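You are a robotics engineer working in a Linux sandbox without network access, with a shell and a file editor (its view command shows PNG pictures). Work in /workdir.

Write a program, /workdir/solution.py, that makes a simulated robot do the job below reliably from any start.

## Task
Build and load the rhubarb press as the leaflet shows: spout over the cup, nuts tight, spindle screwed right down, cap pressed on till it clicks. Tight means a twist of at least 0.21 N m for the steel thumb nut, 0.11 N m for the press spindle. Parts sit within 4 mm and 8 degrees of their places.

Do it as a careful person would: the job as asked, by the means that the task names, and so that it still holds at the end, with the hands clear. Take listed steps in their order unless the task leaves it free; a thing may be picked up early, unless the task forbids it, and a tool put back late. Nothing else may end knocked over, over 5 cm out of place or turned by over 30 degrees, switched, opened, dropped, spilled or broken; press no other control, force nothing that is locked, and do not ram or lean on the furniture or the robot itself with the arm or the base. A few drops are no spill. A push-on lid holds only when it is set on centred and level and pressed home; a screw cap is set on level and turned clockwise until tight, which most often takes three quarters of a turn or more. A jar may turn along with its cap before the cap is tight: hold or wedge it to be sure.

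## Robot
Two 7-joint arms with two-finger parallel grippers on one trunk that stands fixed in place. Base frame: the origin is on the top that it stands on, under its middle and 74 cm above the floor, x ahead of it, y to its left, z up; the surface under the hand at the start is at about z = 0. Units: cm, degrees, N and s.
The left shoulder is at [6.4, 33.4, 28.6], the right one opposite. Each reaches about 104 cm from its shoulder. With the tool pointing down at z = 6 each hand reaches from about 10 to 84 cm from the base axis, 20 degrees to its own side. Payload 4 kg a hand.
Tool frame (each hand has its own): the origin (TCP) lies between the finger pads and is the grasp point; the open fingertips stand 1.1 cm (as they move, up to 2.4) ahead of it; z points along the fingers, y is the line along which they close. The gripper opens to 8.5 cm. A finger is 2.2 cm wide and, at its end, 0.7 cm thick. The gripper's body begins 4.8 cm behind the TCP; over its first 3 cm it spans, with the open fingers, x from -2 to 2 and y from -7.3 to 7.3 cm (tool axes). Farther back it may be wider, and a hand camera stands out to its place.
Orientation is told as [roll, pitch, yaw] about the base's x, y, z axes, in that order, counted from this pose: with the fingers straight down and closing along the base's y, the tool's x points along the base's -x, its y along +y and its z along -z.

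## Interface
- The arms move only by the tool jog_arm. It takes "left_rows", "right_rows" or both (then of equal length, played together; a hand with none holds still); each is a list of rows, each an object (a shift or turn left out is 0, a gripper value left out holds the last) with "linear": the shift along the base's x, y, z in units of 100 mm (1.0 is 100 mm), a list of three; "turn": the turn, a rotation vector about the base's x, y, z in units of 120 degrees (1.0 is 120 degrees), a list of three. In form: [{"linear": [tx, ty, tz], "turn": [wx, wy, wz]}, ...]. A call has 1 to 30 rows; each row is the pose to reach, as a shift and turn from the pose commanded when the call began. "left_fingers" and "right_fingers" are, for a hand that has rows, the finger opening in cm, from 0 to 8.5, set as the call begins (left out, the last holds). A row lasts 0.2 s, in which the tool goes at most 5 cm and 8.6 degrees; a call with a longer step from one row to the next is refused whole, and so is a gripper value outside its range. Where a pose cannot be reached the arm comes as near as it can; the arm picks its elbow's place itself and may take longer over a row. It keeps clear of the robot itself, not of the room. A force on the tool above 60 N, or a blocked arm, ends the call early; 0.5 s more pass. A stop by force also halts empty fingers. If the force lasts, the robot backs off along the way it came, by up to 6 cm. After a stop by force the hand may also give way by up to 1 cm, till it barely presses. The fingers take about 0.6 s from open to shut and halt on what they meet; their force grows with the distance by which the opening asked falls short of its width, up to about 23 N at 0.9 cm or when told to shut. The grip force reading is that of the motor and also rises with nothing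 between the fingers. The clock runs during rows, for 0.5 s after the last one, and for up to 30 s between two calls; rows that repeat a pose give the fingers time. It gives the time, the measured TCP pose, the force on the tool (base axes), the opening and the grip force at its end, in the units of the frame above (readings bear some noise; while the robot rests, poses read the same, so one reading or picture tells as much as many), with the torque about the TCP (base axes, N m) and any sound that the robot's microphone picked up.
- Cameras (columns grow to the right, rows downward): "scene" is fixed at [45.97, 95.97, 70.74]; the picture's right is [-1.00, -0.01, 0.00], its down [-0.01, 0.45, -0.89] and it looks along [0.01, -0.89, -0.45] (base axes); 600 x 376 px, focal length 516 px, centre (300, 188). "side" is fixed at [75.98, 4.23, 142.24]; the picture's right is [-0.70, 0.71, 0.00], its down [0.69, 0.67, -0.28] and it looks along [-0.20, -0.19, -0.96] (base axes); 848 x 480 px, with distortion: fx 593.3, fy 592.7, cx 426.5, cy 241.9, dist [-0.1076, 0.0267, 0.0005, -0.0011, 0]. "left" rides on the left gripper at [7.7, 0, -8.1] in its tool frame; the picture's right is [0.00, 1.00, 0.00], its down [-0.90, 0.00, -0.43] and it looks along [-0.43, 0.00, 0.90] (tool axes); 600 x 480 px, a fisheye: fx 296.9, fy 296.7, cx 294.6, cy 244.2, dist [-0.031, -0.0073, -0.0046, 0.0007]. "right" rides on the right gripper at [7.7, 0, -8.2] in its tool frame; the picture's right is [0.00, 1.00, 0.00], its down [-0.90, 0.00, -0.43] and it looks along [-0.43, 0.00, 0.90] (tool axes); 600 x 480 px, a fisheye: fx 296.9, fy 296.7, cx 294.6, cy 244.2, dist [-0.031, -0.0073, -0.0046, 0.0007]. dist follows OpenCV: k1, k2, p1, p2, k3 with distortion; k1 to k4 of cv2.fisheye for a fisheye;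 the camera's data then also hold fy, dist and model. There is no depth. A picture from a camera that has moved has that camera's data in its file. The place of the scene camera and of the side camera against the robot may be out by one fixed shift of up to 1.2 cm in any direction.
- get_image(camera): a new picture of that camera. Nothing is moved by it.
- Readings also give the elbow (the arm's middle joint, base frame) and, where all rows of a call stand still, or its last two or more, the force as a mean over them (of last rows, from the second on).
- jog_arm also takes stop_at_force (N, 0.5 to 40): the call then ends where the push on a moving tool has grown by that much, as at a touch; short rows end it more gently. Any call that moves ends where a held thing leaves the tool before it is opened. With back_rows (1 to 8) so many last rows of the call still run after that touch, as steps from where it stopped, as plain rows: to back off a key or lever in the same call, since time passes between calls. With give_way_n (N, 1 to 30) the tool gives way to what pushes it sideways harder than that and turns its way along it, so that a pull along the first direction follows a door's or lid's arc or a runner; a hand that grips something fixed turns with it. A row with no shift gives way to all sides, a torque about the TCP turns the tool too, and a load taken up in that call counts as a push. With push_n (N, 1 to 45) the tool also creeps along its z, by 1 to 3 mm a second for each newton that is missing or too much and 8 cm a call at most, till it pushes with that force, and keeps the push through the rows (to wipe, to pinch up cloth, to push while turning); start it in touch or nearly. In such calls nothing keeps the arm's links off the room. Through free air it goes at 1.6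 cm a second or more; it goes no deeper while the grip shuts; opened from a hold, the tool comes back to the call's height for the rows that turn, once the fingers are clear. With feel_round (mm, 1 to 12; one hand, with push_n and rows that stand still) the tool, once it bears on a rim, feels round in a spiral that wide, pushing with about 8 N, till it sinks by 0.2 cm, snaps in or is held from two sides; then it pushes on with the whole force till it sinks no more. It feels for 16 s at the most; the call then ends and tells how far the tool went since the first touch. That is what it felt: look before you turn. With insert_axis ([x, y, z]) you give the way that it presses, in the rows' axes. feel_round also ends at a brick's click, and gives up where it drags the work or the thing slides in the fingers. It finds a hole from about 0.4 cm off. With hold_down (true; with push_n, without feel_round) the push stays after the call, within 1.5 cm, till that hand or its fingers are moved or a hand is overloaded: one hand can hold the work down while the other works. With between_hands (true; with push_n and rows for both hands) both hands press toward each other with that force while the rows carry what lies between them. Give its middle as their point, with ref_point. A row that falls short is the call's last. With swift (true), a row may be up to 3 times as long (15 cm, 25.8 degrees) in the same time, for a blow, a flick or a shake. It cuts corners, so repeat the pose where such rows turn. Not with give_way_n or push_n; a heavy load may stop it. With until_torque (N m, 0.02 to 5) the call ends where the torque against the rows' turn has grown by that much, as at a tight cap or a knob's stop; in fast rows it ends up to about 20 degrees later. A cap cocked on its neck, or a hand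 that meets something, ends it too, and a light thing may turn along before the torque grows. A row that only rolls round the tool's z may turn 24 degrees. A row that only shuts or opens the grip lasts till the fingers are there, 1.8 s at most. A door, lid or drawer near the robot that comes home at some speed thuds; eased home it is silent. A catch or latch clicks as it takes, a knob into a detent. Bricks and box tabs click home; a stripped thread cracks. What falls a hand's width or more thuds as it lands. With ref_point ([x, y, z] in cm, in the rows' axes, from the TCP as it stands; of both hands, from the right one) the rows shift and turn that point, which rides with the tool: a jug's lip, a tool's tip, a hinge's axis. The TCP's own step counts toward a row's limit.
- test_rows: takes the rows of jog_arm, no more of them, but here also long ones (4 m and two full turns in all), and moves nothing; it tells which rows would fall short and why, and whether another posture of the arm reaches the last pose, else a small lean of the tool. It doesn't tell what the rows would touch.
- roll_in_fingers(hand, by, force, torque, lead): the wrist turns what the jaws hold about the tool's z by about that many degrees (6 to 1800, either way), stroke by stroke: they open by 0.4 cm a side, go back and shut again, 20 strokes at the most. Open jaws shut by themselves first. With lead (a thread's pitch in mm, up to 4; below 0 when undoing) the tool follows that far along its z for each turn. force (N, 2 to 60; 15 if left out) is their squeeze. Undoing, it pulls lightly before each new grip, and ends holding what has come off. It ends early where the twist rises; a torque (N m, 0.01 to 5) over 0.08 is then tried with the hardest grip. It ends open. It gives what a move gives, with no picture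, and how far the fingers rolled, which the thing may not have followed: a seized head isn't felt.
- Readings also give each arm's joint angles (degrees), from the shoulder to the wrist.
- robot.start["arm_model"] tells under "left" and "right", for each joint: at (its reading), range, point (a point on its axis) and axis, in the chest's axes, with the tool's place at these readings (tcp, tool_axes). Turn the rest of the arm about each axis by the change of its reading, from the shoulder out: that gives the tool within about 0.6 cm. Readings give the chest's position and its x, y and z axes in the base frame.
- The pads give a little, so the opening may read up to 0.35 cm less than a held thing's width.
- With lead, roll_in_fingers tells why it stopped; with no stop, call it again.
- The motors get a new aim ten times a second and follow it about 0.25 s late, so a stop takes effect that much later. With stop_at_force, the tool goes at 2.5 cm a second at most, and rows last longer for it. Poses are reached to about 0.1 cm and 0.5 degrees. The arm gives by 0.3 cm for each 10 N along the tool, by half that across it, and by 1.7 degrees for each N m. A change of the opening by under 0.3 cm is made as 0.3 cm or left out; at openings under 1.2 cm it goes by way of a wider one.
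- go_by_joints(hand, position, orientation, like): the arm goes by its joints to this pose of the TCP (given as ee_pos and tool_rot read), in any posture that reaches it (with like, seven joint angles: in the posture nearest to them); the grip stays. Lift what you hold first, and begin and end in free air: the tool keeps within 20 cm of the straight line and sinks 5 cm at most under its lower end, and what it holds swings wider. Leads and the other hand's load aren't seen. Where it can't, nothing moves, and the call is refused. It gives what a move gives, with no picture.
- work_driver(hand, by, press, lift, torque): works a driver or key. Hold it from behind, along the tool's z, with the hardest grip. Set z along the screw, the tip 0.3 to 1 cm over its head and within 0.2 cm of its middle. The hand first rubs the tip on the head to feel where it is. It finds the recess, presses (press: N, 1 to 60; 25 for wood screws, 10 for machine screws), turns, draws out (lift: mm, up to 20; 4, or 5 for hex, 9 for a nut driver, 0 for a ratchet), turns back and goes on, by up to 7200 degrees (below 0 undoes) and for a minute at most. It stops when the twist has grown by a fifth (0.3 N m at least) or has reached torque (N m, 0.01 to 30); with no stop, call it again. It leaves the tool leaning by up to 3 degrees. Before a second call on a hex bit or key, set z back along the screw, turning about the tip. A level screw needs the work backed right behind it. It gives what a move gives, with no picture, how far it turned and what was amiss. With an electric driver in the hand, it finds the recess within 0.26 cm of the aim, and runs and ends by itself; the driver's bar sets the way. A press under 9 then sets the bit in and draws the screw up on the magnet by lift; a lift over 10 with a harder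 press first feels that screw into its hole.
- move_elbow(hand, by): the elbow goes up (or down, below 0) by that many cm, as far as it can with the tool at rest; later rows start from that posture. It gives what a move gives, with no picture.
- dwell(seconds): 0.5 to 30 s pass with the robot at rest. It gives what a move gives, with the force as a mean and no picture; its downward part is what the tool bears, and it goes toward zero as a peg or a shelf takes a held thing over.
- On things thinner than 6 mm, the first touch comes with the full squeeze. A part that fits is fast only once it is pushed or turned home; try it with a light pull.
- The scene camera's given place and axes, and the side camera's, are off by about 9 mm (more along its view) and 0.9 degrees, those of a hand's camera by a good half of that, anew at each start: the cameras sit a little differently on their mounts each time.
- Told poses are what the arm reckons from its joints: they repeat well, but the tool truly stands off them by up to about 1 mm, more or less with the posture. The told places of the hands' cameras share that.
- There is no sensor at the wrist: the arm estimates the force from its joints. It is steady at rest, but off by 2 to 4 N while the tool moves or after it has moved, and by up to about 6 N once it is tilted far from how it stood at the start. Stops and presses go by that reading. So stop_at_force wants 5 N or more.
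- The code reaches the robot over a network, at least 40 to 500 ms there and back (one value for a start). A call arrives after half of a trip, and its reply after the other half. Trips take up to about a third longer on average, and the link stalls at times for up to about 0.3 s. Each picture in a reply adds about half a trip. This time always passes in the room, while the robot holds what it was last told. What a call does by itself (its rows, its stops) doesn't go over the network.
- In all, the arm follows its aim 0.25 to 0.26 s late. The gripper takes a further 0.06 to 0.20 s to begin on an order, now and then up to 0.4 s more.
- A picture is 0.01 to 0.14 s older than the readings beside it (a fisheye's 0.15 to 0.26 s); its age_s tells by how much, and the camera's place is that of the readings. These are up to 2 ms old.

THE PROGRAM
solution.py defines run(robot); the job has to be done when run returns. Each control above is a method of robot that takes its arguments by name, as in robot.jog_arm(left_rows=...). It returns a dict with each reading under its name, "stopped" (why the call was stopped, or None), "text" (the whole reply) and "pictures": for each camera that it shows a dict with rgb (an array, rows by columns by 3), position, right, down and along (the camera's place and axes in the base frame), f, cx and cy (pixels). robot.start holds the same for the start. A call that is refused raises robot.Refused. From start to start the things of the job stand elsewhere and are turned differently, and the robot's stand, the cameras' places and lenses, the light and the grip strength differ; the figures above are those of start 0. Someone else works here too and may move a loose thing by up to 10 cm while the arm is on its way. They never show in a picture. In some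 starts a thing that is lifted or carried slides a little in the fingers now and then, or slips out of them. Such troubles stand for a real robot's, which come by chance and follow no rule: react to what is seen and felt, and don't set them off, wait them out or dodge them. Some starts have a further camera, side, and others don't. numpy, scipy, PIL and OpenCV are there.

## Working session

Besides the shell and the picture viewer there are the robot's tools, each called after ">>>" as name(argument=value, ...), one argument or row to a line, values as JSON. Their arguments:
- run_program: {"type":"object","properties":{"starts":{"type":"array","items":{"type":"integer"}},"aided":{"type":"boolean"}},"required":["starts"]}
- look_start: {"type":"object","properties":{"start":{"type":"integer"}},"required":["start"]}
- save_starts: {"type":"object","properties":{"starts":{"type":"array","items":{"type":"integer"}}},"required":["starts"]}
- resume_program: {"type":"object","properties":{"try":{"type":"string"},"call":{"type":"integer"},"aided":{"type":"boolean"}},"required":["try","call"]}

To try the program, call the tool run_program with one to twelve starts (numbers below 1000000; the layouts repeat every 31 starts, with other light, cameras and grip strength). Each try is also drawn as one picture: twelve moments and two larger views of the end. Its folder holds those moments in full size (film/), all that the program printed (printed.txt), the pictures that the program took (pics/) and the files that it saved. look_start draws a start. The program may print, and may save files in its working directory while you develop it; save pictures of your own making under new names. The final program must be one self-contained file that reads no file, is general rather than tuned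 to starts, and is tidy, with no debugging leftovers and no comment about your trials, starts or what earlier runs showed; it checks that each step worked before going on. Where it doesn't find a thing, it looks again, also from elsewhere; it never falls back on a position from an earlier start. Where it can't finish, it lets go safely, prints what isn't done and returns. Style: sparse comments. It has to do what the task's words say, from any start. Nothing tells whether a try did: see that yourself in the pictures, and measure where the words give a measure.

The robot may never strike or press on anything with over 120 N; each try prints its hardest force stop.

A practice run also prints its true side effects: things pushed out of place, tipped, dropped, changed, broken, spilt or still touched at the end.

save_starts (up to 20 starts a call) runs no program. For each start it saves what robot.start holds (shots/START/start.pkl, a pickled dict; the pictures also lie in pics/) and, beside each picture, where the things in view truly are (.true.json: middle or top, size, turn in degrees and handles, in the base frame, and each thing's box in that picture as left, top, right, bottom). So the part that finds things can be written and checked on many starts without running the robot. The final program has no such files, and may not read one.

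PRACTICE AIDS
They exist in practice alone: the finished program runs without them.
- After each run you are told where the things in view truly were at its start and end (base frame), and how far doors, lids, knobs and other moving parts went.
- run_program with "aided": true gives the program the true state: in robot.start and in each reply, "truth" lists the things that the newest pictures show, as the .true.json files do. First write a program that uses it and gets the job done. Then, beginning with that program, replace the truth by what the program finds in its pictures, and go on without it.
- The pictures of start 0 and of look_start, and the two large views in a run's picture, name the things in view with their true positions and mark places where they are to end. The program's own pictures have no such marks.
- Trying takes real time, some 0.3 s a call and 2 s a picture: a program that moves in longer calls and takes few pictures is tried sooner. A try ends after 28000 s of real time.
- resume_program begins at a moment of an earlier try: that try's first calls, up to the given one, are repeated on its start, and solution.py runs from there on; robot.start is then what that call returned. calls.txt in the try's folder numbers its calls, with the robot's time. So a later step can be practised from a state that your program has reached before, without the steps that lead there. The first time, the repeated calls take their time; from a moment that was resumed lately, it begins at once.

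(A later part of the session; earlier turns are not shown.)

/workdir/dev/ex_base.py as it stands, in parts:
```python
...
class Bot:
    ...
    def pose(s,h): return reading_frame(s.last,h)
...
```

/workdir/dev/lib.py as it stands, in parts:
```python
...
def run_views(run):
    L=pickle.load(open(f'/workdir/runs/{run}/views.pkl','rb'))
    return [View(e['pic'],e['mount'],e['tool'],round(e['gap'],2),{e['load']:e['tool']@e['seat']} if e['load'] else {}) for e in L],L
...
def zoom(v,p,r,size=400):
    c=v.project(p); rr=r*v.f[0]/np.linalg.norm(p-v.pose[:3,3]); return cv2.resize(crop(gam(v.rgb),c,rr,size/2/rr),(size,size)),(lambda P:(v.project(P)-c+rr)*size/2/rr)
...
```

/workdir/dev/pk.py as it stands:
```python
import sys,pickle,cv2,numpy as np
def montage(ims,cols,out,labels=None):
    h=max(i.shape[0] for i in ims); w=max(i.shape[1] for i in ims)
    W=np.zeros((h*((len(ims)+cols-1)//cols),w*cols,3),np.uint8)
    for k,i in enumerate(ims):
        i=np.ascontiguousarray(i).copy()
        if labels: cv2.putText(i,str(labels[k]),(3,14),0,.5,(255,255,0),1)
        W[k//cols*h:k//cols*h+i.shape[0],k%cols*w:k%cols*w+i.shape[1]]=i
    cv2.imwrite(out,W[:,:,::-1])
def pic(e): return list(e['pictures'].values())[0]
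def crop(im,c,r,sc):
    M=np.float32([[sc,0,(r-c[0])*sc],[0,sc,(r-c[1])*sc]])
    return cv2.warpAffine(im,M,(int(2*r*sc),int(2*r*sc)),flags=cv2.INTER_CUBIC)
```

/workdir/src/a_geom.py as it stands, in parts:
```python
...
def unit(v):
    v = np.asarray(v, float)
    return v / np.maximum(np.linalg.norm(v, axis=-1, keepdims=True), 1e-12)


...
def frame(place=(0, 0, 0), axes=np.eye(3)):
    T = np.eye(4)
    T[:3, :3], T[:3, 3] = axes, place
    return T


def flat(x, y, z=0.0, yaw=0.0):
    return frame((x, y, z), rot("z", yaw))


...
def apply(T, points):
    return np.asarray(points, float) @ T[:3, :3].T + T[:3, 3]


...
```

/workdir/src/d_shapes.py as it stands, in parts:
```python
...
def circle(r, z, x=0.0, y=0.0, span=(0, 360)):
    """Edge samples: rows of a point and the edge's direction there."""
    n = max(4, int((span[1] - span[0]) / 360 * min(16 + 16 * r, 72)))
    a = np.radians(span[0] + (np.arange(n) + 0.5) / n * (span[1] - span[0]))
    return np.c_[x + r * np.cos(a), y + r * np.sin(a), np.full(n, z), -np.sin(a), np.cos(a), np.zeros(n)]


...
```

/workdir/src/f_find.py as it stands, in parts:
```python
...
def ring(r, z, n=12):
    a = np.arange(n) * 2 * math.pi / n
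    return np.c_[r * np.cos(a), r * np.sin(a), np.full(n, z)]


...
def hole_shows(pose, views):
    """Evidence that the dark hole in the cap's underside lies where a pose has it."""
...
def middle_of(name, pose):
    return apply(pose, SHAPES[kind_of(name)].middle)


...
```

View /workdir/pics/m1.png

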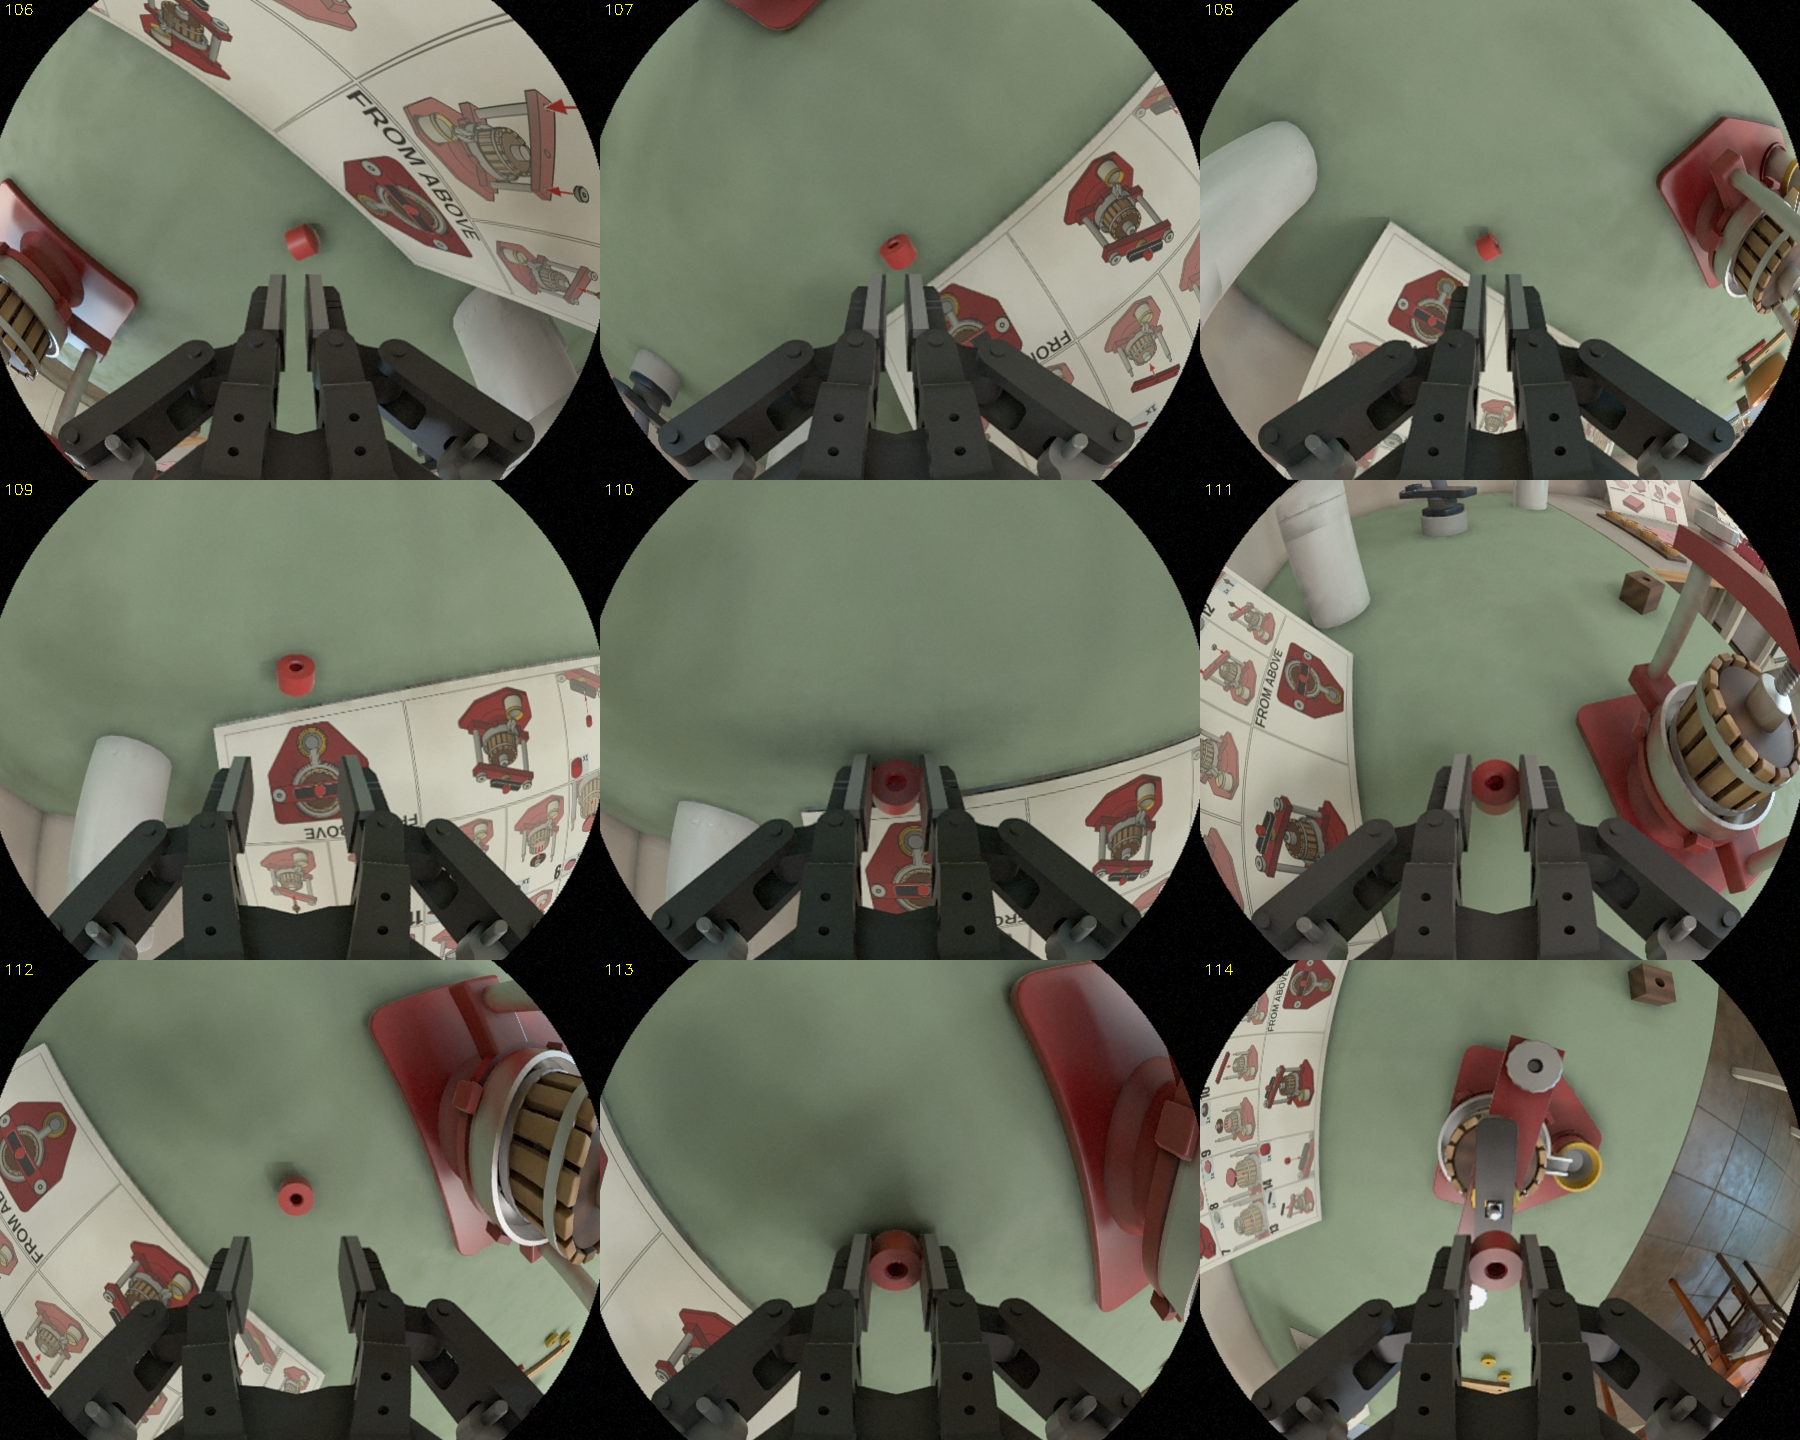

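```bash
cd /workdir; cat src/f_find.py; grep -n -i -E 'cap|nut' src/d_shapes.py
```

```text
# ---------------------------------------------------------------- finding things

def ring(r, z, n=12):
    a = np.arange(n) * 2 * math.pi / n
    return np.c_[r * np.cos(a), r * np.sin(a), np.full(n, z)]


def spots(xs, ys, zs):
    return np.array(list(itertools.product(xs, ys, zs)), float)


LYING = resting("spindle", TILTS["spindle"][0])

# For each thing: the turns to try, and patches of its surface with their tones.
LOOKS = {
    "base": (range(0, 360, 4), [("red", np.vstack([ring(4, BED_Z, 6), spots([-8.5, 8.5], [-4, 4.5], [1]), spots([-2, 2], [-11.5], [1])]))]),
    "leaflet": (range(0, 360, 2), [("bench", spots([-19, -10, 0, 10, 19], [-1.5], [0])),
                                   ("thing", apply(LEAFLET_LEAN, spots([-20, -10, 0, 10, 20], [1.2, 5.6], [0]))),
                                   ("bench", spots([-22.5, 22.5], [0, 1], [0]))]),
    "cup": ([0], [("grey", ring(2.55, 3.6)), ("thing", ring(1.5, 3.6)), ("bench", ring(3.7, 3.6))]),
    "strainer": ([0], [("brass", ring(2.6, 2.5)), ("thing", ring(0.9, 2)), ("bench", ring(3.8, 2.5))]),
    "pan": (range(0, 360, 5), [("grey", np.vstack([ring(4.6, 2, 8), ring(1.5, 2, 3)])), ("bench", ring(6.5, 2)),
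                               ("thing", spots([-0.5, 0.5], [-6.3, -7.0, -7.7], [1.5]))]),
    "basket": (range(0, 22, 3), [("pine", ring(4.0, 5.8, 16)), ("bench", ring(5.4, 5.8))]),
    "bag": (range(0, 90, 6), [("pink", np.vstack([ring(2.0, 1.5, 8), ring(0.8, 1.5, 3)])), ("bench", ring(3.9, 1.5))]),
    "disc": ([0], [("pale", np.vstack([ring(2.4, 1, 8), ring(1.0, 1, 4)])), ("bench", ring(3.7, 1))]),
    "plate": ([0], [("walnut", ring(2.9, 1)), ("grey", ring(0.7, 2.8, 6)), ("bench", ring(4.4, 1))]),
    "beam": (range(0, 180, 2), [("red", spots([-9.3, -6, -2, 2, 6, 9.3], [-0.9, 0.9], [1.8])),
                                ("bench", np.vstack([spots([-8, 0, 8], [-2.7, 2.7], [1.8]), spots([-11, 11], [0], [1.8])]))]),
    "nut": ([0], [("grey", ring(0.95, 1.6, 8)), ("bench", ring(2.2, 1.6))]),
    "spindle": (range(0, 360, 6), [("brass", apply(LYING, spots([-1.0], [-0.6, 0, 0.6], [4.6, 5.0]))),
                                   ("thing", apply(LYING, spots([-0.3], [0], [0.7, 1.4, 2.1, 2.8, 6.3]))),
                                   ("bench", apply(LYING, spots([0], [-1.6, 1.6], [0.5, 2.0, 7.3])))]),
    "handle": (range(0, 180, 3), [("black", spots([-4.5, -2, 2, 4.5], [-0.5, 0.5], [1.3])),
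                                  ("bench", np.vstack([spots([-4, 0, 4], [-2, 2], [1.3]), spots([-6.2, 6.2], [0], [1.3])]))]),
    "cap": ([0], [("red", ring(0.6, 1.5, 6)), ("bench", ring(1.9, 1.5))]),
    "holder": (range(0, 90, 5), [("walnut", spots([-1.7, 1.7], [-1.7, 1.7], [4.5])), ("bench", ring(4.0, 4.5))]),
}


class Chart:
    """The bench from above, in layers of height, as several views show it."""

    def __init__(self, world, views, centre, half, step, skip=()):
        self.world, self.views, self.step, self.skip = world, views, step, skip
        axis = np.arange(-half, half, step)
        self.cells = np.dstack([*np.meshgrid(axis + centre[0], axis + centre[1]), np.zeros((len(axis),) * 2)])
        self.layers = {}

    def sights(self, z):
        """For each view, the pixels of a layer's cells and how much they tell."""
        if z not in self.layers:
            points, self.layers[z] = self.cells + UP * z, []
            for view in self.views:
                pixels = view.project(points)
                seen = view.inside(pixels)
                seen[seen] = ~self.world.hidden(view, points[seen], self.skip, grow=0.3)
                weight = seen * (view.pose[2, 3] - z) ** 2 * 2500 ** 2 / ((points - view.pose[:3, 3]) ** 2 @ np.ones(3)) ** 3
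                self.layers[z].append((view, np.int16(16 * np.clip(pixels, 0, 2000)), np.float16(weight)))
        return ((view, np.float32(pixels) / 16, np.float32(weight)) for view, pixels, weight in self.layers[z])

    def layer(self, z, tone):
        """Likeness to a tone, or for None the edges as complex numbers of twice their angle."""
        if (z, tone) not in self.layers:
            total, weights = (0.003 if tone else 0), 0.01
            for view, pixels, weight in self.sights(z):
                if tone:
                    value = likeness(view.sample(pixels, view.tones), tone)
                else:
                    image = view.sample(pixels, view.soft)
                    dx, dy = (cv2.Sobel(image, -1, *d) / (8 * view.level) for d in ((1, 0), (0, 1)))
                    xx, yy, xy = (cv2.GaussianBlur(v.sum(-1), (0, 0), 0.6) for v in (dx * dx, dy * dy, dx * dy))
                    value = (yy - xx - 2j * xy) / (xx + yy + 0.05 ** 2)
                total, weights = total + weight * value, weights + weight
            self.layers[z, tone] = (total / weights).ravel().astype(np.float32 if tone else np.complex64)
        return self.layers[z, tone]

    def gather(self, seeds, points, tone):
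        offsets = np.round(points[:, :2] / self.step).astype(int) @ [1, len(self.cells)]
        return np.array([self.layer(round(2 * z) / 2, tone).take(seeds + offset, mode="clip") for offset, z in zip(offsets, points[:, 2])])

    def bench(self):
        """Cells that show bare bench, and cells within its outline."""
        bare = self.layer(0, "bench").reshape(self.cells.shape[:2]) > 0.5
        labels = ndimage.label(ndimage.binary_opening(bare, iterations=3))[0]
        broad = (np.bincount(labels.ravel()) * self.step ** 2 > 120)[labels] & (labels > 0)
        top = np.zeros(bare.shape, np.uint8)
        if broad.any():
            cv2.fillConvexPoly(top, cv2.convexHull(np.argwhere(broad)[:, ::-1]), 1)
        return bare & (top > 0), top > 0

    def blots(self, name, most=3):
        """Free places with a patch of a thing's tone and size, the plainest and most central first."""
        size, cells = SHAPES[kind_of(name)].reach, self.cells.reshape(-1, 3)
        layer = np.maximum(self.layer(round(size) / 2, LOOKS[kind_of(name)][1][0][0]).reshape(self.cells.shape[:2]) - 0.3, 0)
        score = ndimage.gaussian_filter(layer, 0.45 * size / self.step) - ndimage.gaussian_filter(layer, 1.2 * size / self.step)
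        peaks = np.flatnonzero((score > 0.04) & (score == ndimage.maximum_filter(score, int(2 * size / self.step))))
        merit = score.flat[peaks] * np.exp(-np.linalg.norm(cells[peaks] - cells.mean(0), axis=1) / 20)
        return [spot for spot in cells[peaks[np.argsort(-merit)]] if not crowded(self.world, name, frame(spot))][:most]

    def search(self, kind, allowed=None, most=6):
        """The likeliest resting poses of a kind of thing, as (score, pose)."""
        turns, patches = LOOKS[kind]
        rest = LYING if kind == "spindle" else np.eye(4)
        edges = SHAPES[kind].edges_from(apply(inv(rest), UP * 200))
        points, ways = apply(rest, edges[:, :3]), edges[:, 3:] @ rest[:3, :3].T
        plain = (points[:, 2] < 6.2) & (np.abs(ways[:, 2]) < 0.92) & ((kind != "spindle") | (edges[:, 5] > 0.9))
        points, ways = points[plain], unit(ways[plain, :2]) @ [1, 1j]
        best, yaws = np.zeros(self.cells.shape[:2]), np.zeros(self.cells.shape[:2])
        for yaw in turns:
            R, seeds, score = rot("z", yaw).T, np.arange(best.size) if allowed is None else np.flatnonzero(allowed), 1.0
            for tone, patch in patches:
                share = self.gather(seeds, patch @ R, tone).mean(0)
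                score = score * (np.minimum(0.3 + share, 1) if tone == "bench" else share)
                seeds, score = seeds[score > 0.25], score[score > 0.25]
            if len(seeds):
                turned = np.conj(ways * np.exp(1j * math.radians(yaw)))[:, None] ** 2
                score = score * (self.gather(seeds, points @ R, None) * turned).real.mean(0)
                better = score > best.flat[seeds]
                best.flat[seeds[better]], yaws.flat[seeds[better]] = score[better], yaw
        peaks = np.flatnonzero((best > 0.03) & (best == ndimage.maximum_filter(best, int(3 / self.step))))
        peaks = peaks[np.argsort(-best.flat[peaks])][:most]
        return [(best.flat[i], flat(*self.cells.reshape(-1, 3)[i], yaws.flat[i]) @ rest) for i in peaks]


def best_views(world, name, pose, views):
    """The three views that show most of a thing from nearest by."""
    points = apply(pose, SHAPES[kind_of(name)].cloud)

    def merit(view):
        seen = view.inside(view.project(points)) & ~world.hidden(view, points, [name])
        return seen.mean() / np.linalg.norm(view.pose[:3, 3] - pose[:3, 3])

    return sorted(views, key=merit)[-3:]


def fit_resting(world, name, pose, views, reaches=(4, 3, 2, 1.5)):
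    """Pose of a thing that rests where it should, and how well the pictures bear it out."""
    def moved(x):
        return flat(*(middle[:2] + x[:2]), 0, math.degrees(x[2])) @ flat(*-middle[:2]) @ pose

    middle = apply(pose, UP * SHAPES[kind_of(name)].middle[2])
    turn = 0.1 if len(LOOKS[kind_of(name)][0]) > 1 or on_its_side(pose) else 0
    views = best_views(world, name, pose, views)
    sights = [Sight(v, SHAPES[kind_of(name)], lambda x, v=v, i=i: inv(v.pose) @ shifted(moved(x), [*x[3 + 2 * i:5 + 2 * i], 0]),
                    functools.partial(world.hidden, skip=[name])) for i, v in enumerate(views)]
    fit = Fit(sights, [1, 1, turn] + [0.1 * (len(views) > 1)] * 2 * len(views), reaches)
    return moved(fit.x), fit


def hole_shows(pose, views):
    """Evidence that the dark hole in the cap's underside lies where a pose has it."""
    evidence = 0
    for view in views:
        if unit(pose[:3, 3] - view.pose[:3, 3]) @ pose[:3, 2] > 0.25:
            middle, around = (view.sample(view.project(apply(pose, ring(r, 0))), view.rgb).sum(1) for r in (0.12, 0.75))
            evidence += 150 * (np.clip(1 - middle.mean() / np.median(around), 0, 0.3) - 0.12)
    return evidence


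def likeliest_rest(world, name, place, views):
    """How a fallen thing lies at about this place, and how well the pictures bear it out."""
    kind, fits = kind_of(name), []
    middle, rests = UP * SHAPES[kind].middle[2], [resting(kind, tilt) for tilt in TILTS[kind]]
    for offsets, step in (([(0, 0, 0), *ring(0.3 * SHAPES[kind].reach, 0, 4)], 30), ([(0, 0, 0)], 15)):
        for rest, offset in itertools.product(rests, offsets):
            for yaw in range(0, 360, step) if on_its_side(rest) else [0]:
                pose, fit = fit_resting(world, name, flat(*(place + offset)[:2], 0, yaw) @ rest, views, (12, 8, 5, 3, 2, 1.5))
                fit.evidence += hole_shows(pose, views) if kind == "cap" else 0
                fits.append((pose, fit))
        pose, fit = max(fits, key=lambda f: f[1].evidence)
        place = apply(pose, middle)
    note("rests", name, fit.support, {t: round(max(f.evidence for p, f in fits if abs(lean_of(p) - t) < 1)) for t in TILTS[kind]}, round(max([f.evidence for p, f in fits if p[:3, 2] @ pose[:3, 2] < -0.7], default=-99)), pose[:3, 3], dev=(fit.sights[0].view, fit))
    return pose, fit.support


def calibrate(world, views, camera, mount, rolled=()):
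    """The hand camera's true seat, and the base's pose, from views of the base and of the fingers.

    The rolled views differ by the last joint alone, so they share the arm's error."""
    base, shape = world.poses["base"], SHAPES["base"]
    hidden = functools.partial(world.hidden, skip=["base"])
    sights = []
    for view in views:
        sight = Sight(view, shape, lambda x, v=view: inv(v.pose) @ base @ twist(x), hidden)
        sight.match(np.zeros(6), 1)
        if sight.share > 0.3:
            fit = Fit([sight], [1, 1, 0.6, 0.012, 0.012, 0.05], (10, 8, 6, 4, 3, 2, 1.5))
            sights += [sight] if fit.support > 0.5 else []
    if not sights:
        return None
    for i, sight in enumerate(sights):
        sight.where = lambda x, v=sight.view, i=i: inv(v.told @ mount @ twist(x[:6]) @ twist(x[12 + 6 * i:18 + 6 * i])) @ base @ twist(x[6:12])
    spread = [0.6] * 3 + [0.008] * 3 + [2, 2, 0, 0, 0, 0.1]
    for sight in sights:
        spread += [0.004, 0.004, 0.004, 0, 0, 0] if sight.view in rolled else [0.05, 0.05, 0.1, 0.001, 0.001, 0.001]
    x = Fit(sights, spread, (30, 10, 4, 2), matched=True).x
    still = copy.copy(views[-1])
    still.light = np.mean([v.light for v in views if v.gap == still.gap], 0)
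    fingers = Sight(still, finger_shape(still.gap), lambda dx: inv(camera @ mount @ twist(x[:6] + dx)))
    starts = [[*d, 0, 0, 0] for d in itertools.product((-0.2, 0, 0.2), (-0.3, -0.15, 0, 0.15, 0.3), (-0.4, 0, 0.4))]
    tries = [Fit([fingers], [1, 1, 1, 0, 0, 0.01], (3, 2, 1.5), start) for start in starts]
    fingers.match(max(tries, key=lambda fit: fit.support).x, 1.5)
    fingers.where = lambda x: inv(camera @ mount @ twist(x[:6]))
    fit = Fit(sights + [fingers], spread, (10, 4, 2, 1.5), x, matched=True)
    return mount @ twist(fit.x[:6]), base @ twist(fit.x[6:12])


NAMES = "leaflet beam pan basket disc plate strainer bag1 bag2 cup holder handle spindle nut1 nut2 cap".split()
LEAST = {"base": 0.04, "basket": 0.1, "spindle": 0.06, "handle": 0.12, "cap": 0.13, "holder": 0.1}


def middle_of(name, pose):
    return apply(pose, SHAPES[kind_of(name)].middle)


def footprint(name, pose):
    return cv2.convexHull(np.float32(apply(pose, SHAPES[kind_of(name)].cloud)[:, :2]))


def crowded(world, name, pose):
    """Whether the middle of a thing at this pose lies on another's ground."""
    middle = tuple(middle_of(name, pose)[:2])
    return any(cv2.pointPolygonTest(footprint(other, at), middle, True) > -0.3 for other, at in world.poses.items()
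               if other != name and (name != "base" or other not in world.built))


def find(world, chart, name, allowed=None):
    """The best resting pose for a thing in a chart that no other thing takes, or None."""
    kind, found = kind_of(name), []
    if kind == "spindle" and "holder" in world.poses:
        upright = world.poses["holder"] @ flat(0, 0, 0.4)
        pose, fit = fit_resting(world, name, upright, chart.views, (3, 2, 1.5))
        if tone_share(world, chart.views, name, apply(upright, ring(1.1, 5.5)), "brass") > 0.4:
            return pose
    for score, pose in chart.search(kind, allowed):
        if score > LEAST.get(kind, 0.2) and not crowded(world, name, pose):
            poses = [pose @ inv(LYING) @ resting(kind, tilt) for tilt in TILTS[kind]] if kind == "spindle" else [pose]
            pose, fit = max((fit_resting(world, name, pose, chart.views) for pose in poses), key=lambda f: f[1].support - lean_of(f[0]) / 250)
            if fit.support > 0.35 and score * fit.support > LEAST.get(kind, 0.2) and not (kind == "nut" and is_brass(world, chart.views, name, pose)):
                found.append((score * fit.support, pose))
    return max(found, key=lambda f: f[0])[1] if found else None


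def tone_share(world, views, name, points, tone):
    """How much of what the views show of these points has that tone."""
    shares = []
    for view in views:
        pixels = view.project(points)
        seen = view.inside(pixels) & ~world.hidden(view, points, [name])
        shares += list(likeness(view.sample(pixels, view.tones), tone)[seen])
    return sum(shares) / (len(shares) + 0.5)


def is_brass(world, views, name, pose):
    """A glare can make a brass nut look white, but not from every side."""
    return any(tone_share(world, [v], name, apply(pose, ring(r, 1.6)), "brass") > 0.2 for v in views for r in (0.9, 1.45))


def red_places(world, views):
    """Places where the base may stand, the likeliest first: broad red patches with bench around."""
    chart = Chart(world, views, (45, 0), 80, 1.0)
    red, bench = (chart.layer(z, tone).reshape(chart.cells.shape[:2]) for z, tone in ((3, "red"), (0, "bench")))
    score = ndimage.gaussian_filter(red, 5) * ndimage.gaussian_filter(bench, 14)
    peaks = np.flatnonzero((score > 0.01) & (score == ndimage.maximum_filter(score, 25)))
    return [chart.cells.reshape(-1, 3)[i] for i in peaks[np.argsort(-score.flat[peaks])]]


180:    "nut": Shape([tube(1.45, 0.5, 1.55), tube(0.87, 0, 1.6)], [circle(1.47, 1.54), circle(0.42, 1.6)],
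189:    "cap": Shape([tube(1.08, 0, 1.4)], [circle(1.09, 1.4), circle(1.09, 0.05)], [(0, 0, 1.1, 0.1, 1.3)]),
196:TILTS = {"cup": (0, 90, 180), "strainer": (0, 53, 180), "nut": (0, 90, 180), "cap": (0, 90, 180), "spindle": (77.4, 94)}
```

```bash
cd /workdir; cat src/e_fit.py; sed -n 1,140p src/d_shapes.py; cat dev/tum2.py
```

```text
# ---------------------------------------------------------------- fitting shapes to pictures

def find_edges(view, pixels, normals, reach):
    """Offsets along the normals to the likeliest edges, and the contrast there."""
    steps = np.arange(-math.ceil(reach) - 2, math.ceil(reach) + 2.1, 0.5)
    grid = pixels[:, None] + steps[:, None] * normals[:, None]
    along = normals[:, None, ::-1] * [1, -1]
    profile = sum(view.sample(grid + k * along, view.light) for k in (-1, 0, 1)) / 3
    slope = 2 * np.linalg.norm(ndimage.gaussian_filter1d(profile, 1.2, axis=1, order=1), axis=2)
    slope /= np.linalg.norm(profile, axis=2).mean(1, keepdims=True) ** 0.75 + 0.05
    peaks = (slope >= np.roll(slope, 1, 1)) & (slope > np.roll(slope, -1, 1)) & (np.abs(steps) <= reach)
    merit = np.where(peaks, np.sqrt(slope) * np.exp(-(steps / reach) ** 2), 0)
    rows, best = np.arange(len(pixels)), np.clip(merit.argmax(1), 1, len(steps) - 2)
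    a, b, c = (slope[rows, best + k] for k in (-1, 0, 1))
    return steps[best] + np.clip(0.25 * (a - c) / np.minimum(a - 2 * b + c, -1e-9), -0.5, 0.5), np.where(merit.any(1), b, 0)


class Sight:
    """A shape in one picture; where(x) gives its pose in the camera's frame for the unknowns x."""

    def __init__(self, view, shape, where, hidden=None):
        self.view, self.shape, self.where, self.hidden = view, shape, where, hidden

    def pixels(self, x):
        return self.view.lens(apply(self.where(x), self.points))

    def match(self, x, reach):
        T = self.where(x)
        eye = inv(T)[:3, 3]
        edges = self.shape.edges_from(eye)
        points = apply(T, edges[:, :3])
        seen = self.view.inside(self.view.lens(points), 5) & ~self.shape.hides(eye, edges[:, :3] + 0.06 * unit(eye - edges[:, :3]))
        if self.hidden is not None and seen.any():
            seen[seen] = ~self.hidden(self.view, apply(self.view.pose, points[seen]))
        self.points, self.share = edges[seen, :3], seen.mean()
        self.normals, self.found, self.contrast = np.zeros((0, 2)), np.zeros((0, 2)), np.zeros(0)
        if seen.any():
            pixels = self.pixels(x)
            self.normals = unit(self.view.lens(apply(T, self.points + 0.02 * edges[seen, 3:])) - pixels)[:, ::-1] * [1, -1]
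            offsets, self.contrast = find_edges(self.view, pixels, self.normals, reach)
            self.found = pixels + offsets[:, None] * self.normals

    def misses(self, x):
        return ((self.pixels(x) - self.found) * self.normals).sum(1)


class Fit:
    """Moves the unknowns, each within about its spread, till the shapes lie on the pictures' edges."""

    def __init__(self, sights, spread, reaches=(4, 3, 2, 1.5), guess=None, matched=False):
        spread = np.array(spread, float)
        free = np.flatnonzero(spread)
        x = np.zeros(len(spread)) if guess is None else np.array(guess, float)

        def misses(x):
            return np.concatenate([s.misses(x) for s in sights])

        for reach in reaches:
            for sight in () if matched else sights:
                sight.match(x, reach)
            trust = np.clip(np.concatenate([s.contrast for s in sights]) / 0.03 - 0.6, 0, 1)
            r = misses(x)
            J = np.array([(misses(x + 1e-4 * np.eye(len(x))[i]) - r) / 1e-4 for i in free]).T
            step = np.zeros(len(free))
            for scale in (1.0, 0.6, 0.4, 0.3, 0.25):
                w = trust / (1 + ((r + J @ step) / (scale * reach)) ** 2) ** 2
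                H = J.T @ (J * w[:, None]) + np.diag(spread[free] ** -2.0)
                step = -np.linalg.solve(H, J.T @ (w * r) + x[free] / spread[free] ** 2)
            x[free] += step
        self.x, self.sights = x, sights
        hits = trust * np.exp(-(misses(x) / 0.9) ** 2)
        self.support, self.evidence = hits.sum() / (len(hits) + 4), (hits - 0.35).sum()
# ---------------------------------------------------------------- shapes

class Solid:
    """A box, or a tube along its own z where a bore is given."""

    def __init__(self, pose, half, bore=None):
        self.pose, self.back, self.half, self.bore = pose, inv(pose), np.array(half, float), bore

    def distance(self, points):
        x, y, z = self.back[:3, :3] @ points.T + self.back[:3, 3:]
        if self.bore is None:
            d = [np.abs(x) - self.half[0], np.abs(y) - self.half[1], np.abs(z) - self.half[2]]
        else:
            r = np.hypot(x, y)
            d = [np.maximum(r - self.half[0], self.bore - r) if self.bore else r - self.half[0], np.abs(z) - self.half[2]]
        return np.sqrt((np.maximum(d, 0) ** 2).sum(0)) + np.minimum(np.max(d, 0), 0)

    def hides(self, eye, points, grow):
        p = self.back[:3, :3] @ points.T + self.back[:3, 3:]
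        d = apply(self.back, eye)[:, None] - p
        d[d == 0] = 1e-9
        half = self.half[:, None] + grow
        a, b = (-half - p) / d, (half - p) / d
        near, far = np.maximum(np.minimum(a, b).max(0), 0), np.minimum(np.maximum(a, b).min(0), 1)
        crossed = near < far
        if self.bore is not None and crossed.any():
            p, d, near, far = p[:2, crossed], d[:2, crossed], near[crossed], far[crossed]
            closest = np.clip(-(p * d).sum(0) / (d * d).sum(0), near, far)
            r = [np.hypot(*(p + t * d)) for t in (closest, near, far)]
            crossed[crossed] = (r[0] < half[0]) & (np.maximum(r[1], r[2]) > self.bore - grow)
        return crossed

    def cloud(self):
        p = np.array(list(itertools.product(*(np.linspace(-h, h, 2 + int(1.6 * h)) for h in self.half))))
        if self.bore is not None:
            r = np.hypot(p[:, 0], p[:, 1]) + 1e-9
            p[:, :2] *= (np.clip(r, self.bore, self.half[0]) / r)[:, None]
        return apply(self.pose, p)


def tube(r, z0, z1, bore=0.0, x=0.0, y=0.0):
    return Solid(flat(x, y, (z0 + z1) / 2), (r, r, (z1 - z0) / 2), bore)


def box(hx, hy, z0, z1, x=0.0, y=0.0, yaw=0.0):
    return Solid(flat(x, y, (z0 + z1) / 2, yaw), (hx, hy, (z1 - z0) / 2))


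def circle(r, z, x=0.0, y=0.0, span=(0, 360)):
    """Edge samples: rows of a point and the edge's direction there."""
    n = max(4, int((span[1] - span[0]) / 360 * min(16 + 16 * r, 72)))
    a = np.radians(span[0] + (np.arange(n) + 0.5) / n * (span[1] - span[0]))
    return np.c_[x + r * np.cos(a), y + r * np.sin(a), np.full(n, z), -np.sin(a), np.cos(a), np.zeros(n)]


def segment(a, b, spacing=0.4):
    a, b = np.array(a, float), np.array(b, float)
    n = max(3, int(np.linalg.norm(b - a) / spacing))
    return np.c_[a + (np.arange(n)[:, None] + 1) / (n + 1) * (b - a), np.tile(unit(b - a), (n, 1))]


def rectangle(hx, hy, z, trim=0.0, spacing=0.4):
    return np.vstack([segment((trim - hx, s * hy, z), (hx - trim, s * hy, z), spacing) for s in (1, -1)]
                     + [segment((s * hx, trim - hy, z), (s * hx, hy - trim, z), spacing / 2) for s in (1, -1)])


def outline(points, closed=True):
    points = np.array(points, float)
    return np.c_[points, unit(np.roll(points, -1, 0) - np.roll(points, 1, 0))][slice(None) if closed else slice(1, -1)]


class Shape:
    """Solids for clearance and hiding; edges, rods (x, y, r, z0, z1) and fine edges for fitting to pictures."""

    def __init__(self, solids, edges=(), rods=(), fine=()):
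        self.solids, self.rods, self.fine = solids, rods, fine
        self.edges = np.vstack([np.zeros((0, 6)), *edges])
        self.cloud = np.vstack([s.cloud() for s in solids])
        low, high = self.cloud.min(0), self.cloud.max(0)
        self.middle, self.reach = (low + high) / 2, np.linalg.norm(high - low) / 2
        self.bounds = Solid(frame(self.middle), (high - low) / 2)

    def edges_from(self, eye):
        lines = [self.edges, *(self.fine if np.linalg.norm(eye) < 22 or eye[2] < 0.1 * np.linalg.norm(eye) else ())]
        for x, y, r, z0, z1 in self.rods:
            toward = math.atan2(eye[1] - y, eye[0] - x)
            spread = math.acos(min(1.0, r / max(math.hypot(eye[0] - x, eye[1] - y), 1e-6)))
            for a in (toward - spread, toward + spread):
                at = (x + r * math.cos(a), y + r * math.sin(a))
                lines.append(segment((*at, z0), (*at, z1), min(0.4, (z1 - z0) / 8)))
        return np.vstack(lines)

    def hides(self, eye, points, grow=-0.04):
        hidden = self.bounds.hides(eye, points, grow + 0.1)
        if hidden.any():
            near = points[hidden]
            hidden[hidden] = np.any([s.hides(eye, near, grow) for s in self.solids], 0)
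        return hidden

    def distance(self, points):
        return np.min([s.distance(points) for s in self.solids], 0)


POST_X, CUP_Y = 8.3, -9.45
PLATE_Z, BED_Z, FLOOR_Z, RIM_Z, SHOULDER_Z, BEAM_Z, STUD_Z = 0.9, 5.6, 6.0, 11.8, 15.85, 17.65, 18.4
LEAFLET_LEAN = frame(axes=rot("x", 63.0))


def base_shape():
    solids = [box(10, 5.25, 0, PLATE_Z, y=0.75), box(3.6, 4.25, 0, PLATE_Z, y=-8.75), tube(4.0, PLATE_Z, 4.6),
              tube(5.8, 4.6, BED_Z), box(9.9, 1.5, 3.8, BED_Z), tube(3.2, PLATE_Z, 1.4, 2.9, y=CUP_Y)]
    solids += [box(0.4, 0.6, 4.6, 6.5, 6.05 * math.cos(a), 6.05 * math.sin(a), math.degrees(a))
               for a in np.radians([45, 135, 225, 315])]
    edges = [segment((-3, -12.95, PLATE_Z), (3, -12.95, PLATE_Z)), circle(5.8, BED_Z, span=(55, 125)),
             circle(5.8, BED_Z, span=(235, 305))]
    rods = []
    for s in (1, -1):
        solids += [box(5.3, 2.5, 0, PLATE_Z, s * 4.8, -7.25, s * 53), tube(0.8, BED_Z, SHOULDER_Z, x=s * POST_X),
                   tube(0.4, SHOULDER_Z, STUD_Z, x=s * POST_X)]
        edges += [segment((s * 9.96, 5, PLATE_Z), (s * 9.96, -4, PLATE_Z)), segment((s * 2, 5.98, PLATE_Z), (s * 9, 5.98, PLATE_Z)),
                  segment((s * 9.96, -4.52, PLATE_Z), (s * 3.63, -12.93, PLATE_Z)),
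                  circle(0.8, SHOULDER_Z, s * POST_X)[::2], circle(0.39, STUD_Z, s * POST_X)[::2]]
        edges += [segment((s * 6, t * 1.5, BED_Z), (s * 9.6, t * 1.5, BED_Z), 0.6) for t in (1, -1)]
        rods += [(s * POST_X, 0, 0.8, 9.0, 15.5), (s * POST_X, 0, 0.39, 16.4, 18.3)]
    return Shape(solids, edges, rods)


class Pillow(Shape):
    """A bag: a rounded square with a seam, whose outline depends on where it is seen from."""

    def __init__(self, half=2.69, power=3.5, bend=0.52):
        a = np.radians(np.arange(0, 360, 6))
        r = half / (np.abs(np.cos(a)) ** power + np.abs(np.sin(a)) ** power) ** (1 / power)
        self.seam, self.bend = outline(np.c_[r * np.cos(a), r * np.sin(a), np.full(len(a), 0.9)]), bend
        super().__init__([tube(2.62, 0.6, 1.2), box(2.1, 2.1, 0.6, 1.2), tube(2.0, 0, 1.8)])

    def edges_from(self, eye):
        out = np.cross(self.seam[:, 3:], UP)
        core = self.seam[:, :3] - self.bend * out
        facing = ((eye - core) * out).sum(1)
@guarded
def run(robot):
    RES=('038_start38',225) if abs(robot.start['clock']-583)<8 else ('038_start57',205)
    job=begin(robot,RES); left=list(PLACES); W=job.world
    for n in ('cup','strainer','nut1','cap'): W.poses[n]=flat(*apply(W.poses[n],SHAPES[kind_of(n)].middle)[:2])
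    try:
        while left:
            job.fit(left[0]); mark(left.pop(0))
    except (Trouble, robot.Refused) as t: print(t); note('GAVE UP',t)
    job.withdraw()
```

```bash
cd /workdir; cat > /tmp/t.py <<'E'
exec(open('/workdir/dev/lib.py').read())
V,L=run_views('050_start75')
for i in range(104,114):
    e=L[i]; p=e['poses'].get('cap'); 
    if p is None and e['load']: p=e['tool']@e['seat']
    t=[t for t in e['truth'] if t['name']=='spindle cap']
    print(i+1,None if p is None else (p[:3,3],p[:3,2]), t and {k:t[0][k] for k in t[0] if k in('centre','yaw','tilt')})
p=L[108]['poses']['cap']; mid=middle_of('cap',p)
ims=[]
for q in (p, frame(mid)@flat(0,0,0,180)@frame(-mid)@p):
  for i in (105,106,107,108):
    v=V[i]; im,px=zoom(v,mid,2.2,300)
    for r in (.12,.75):
        for a in px(apply(q,ring(r,0))): cv2.circle(im,tuple(map(int,a)),2,(0,255,0),-1)
    print(i+1,unit(q[:3,3]-v.pose[:3,3])@q[:3,2],hole_shows(q,[v])); ims.append(im)
montage(ims,4,'/workdir/pics/m1.png')
E
python3 /tmp/t.py
```

```text
105 None {'centre': [25.8, -41.9, 1.1], 'yaw': 118.0, 'tilt': 87}
106 (array([ 26.48, -41.61,   0.  ]), array([0., 0., 1.])) {'centre': [25.8, -41.9, 1.1], 'yaw': 118.0, 'tilt': 87}
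107 (array([ 26.48, -41.61,   0.  ]), array([0., 0., 1.])) {'centre': [25.8, -41.9, 1.1], 'yaw': 118.0, 'tilt': 87}
108 (array([ 26.48, -41.61,   0.  ]), array([0., 0., 1.])) {'centre': [25.8, -41.9, 1.1], 'yaw': 118.0, 'tilt': 87}
109 (array([ 25.33, -42.16,   1.08]), array([0.87, 0.49, 0.  ])) {'centre': [25.8, -41.9, 1.1], 'yaw': 118.0, 'tilt': 87}
110 (array([ 25.29, -42.2 ,   1.08]), array([0.87, 0.5 , 0.  ])) {'centre': [25.8, -41.9, 1.1], 'yaw': 118.0, 'tilt': 88}
111 (array([ 39.6 , -47.12,   6.96]), array([-0., -0.,  1.])) {'centre': [39.7, -47.2, 7.8], 'yaw': -122.0, 'tilt': 178}
112 (array([ 39.61, -47.12,   0.  ]), array([0., 0., 1.])) {'centre': [39.7, -47.2, 0.9], 'yaw': -122.0, 'tilt': 180}
113 (array([ 39.69, -47.28,  -0.  ]), array([0., 0., 1.])) {'centre': [39.6, -47.2, 0.9], 'yaw': -122.0, 'tilt': 179}
114 (array([ 51.61, -38.18,  24.51]), array([0., 0., 1.])) {'centre': [51.5, -38.1, 25.4], 'yaw': -77.0, 'tilt': 178}
106 0.21405958095220315 0
107 -0.5306484202596427 0
108 -0.3191625693655159 0
109 -0.7396364201695939 0
106 -0.2804361302961943 0
107 0.47910320347160207 27.000002
108 0.27005003989964316 -18.0
109 0.7009501957961479 27.000002
```

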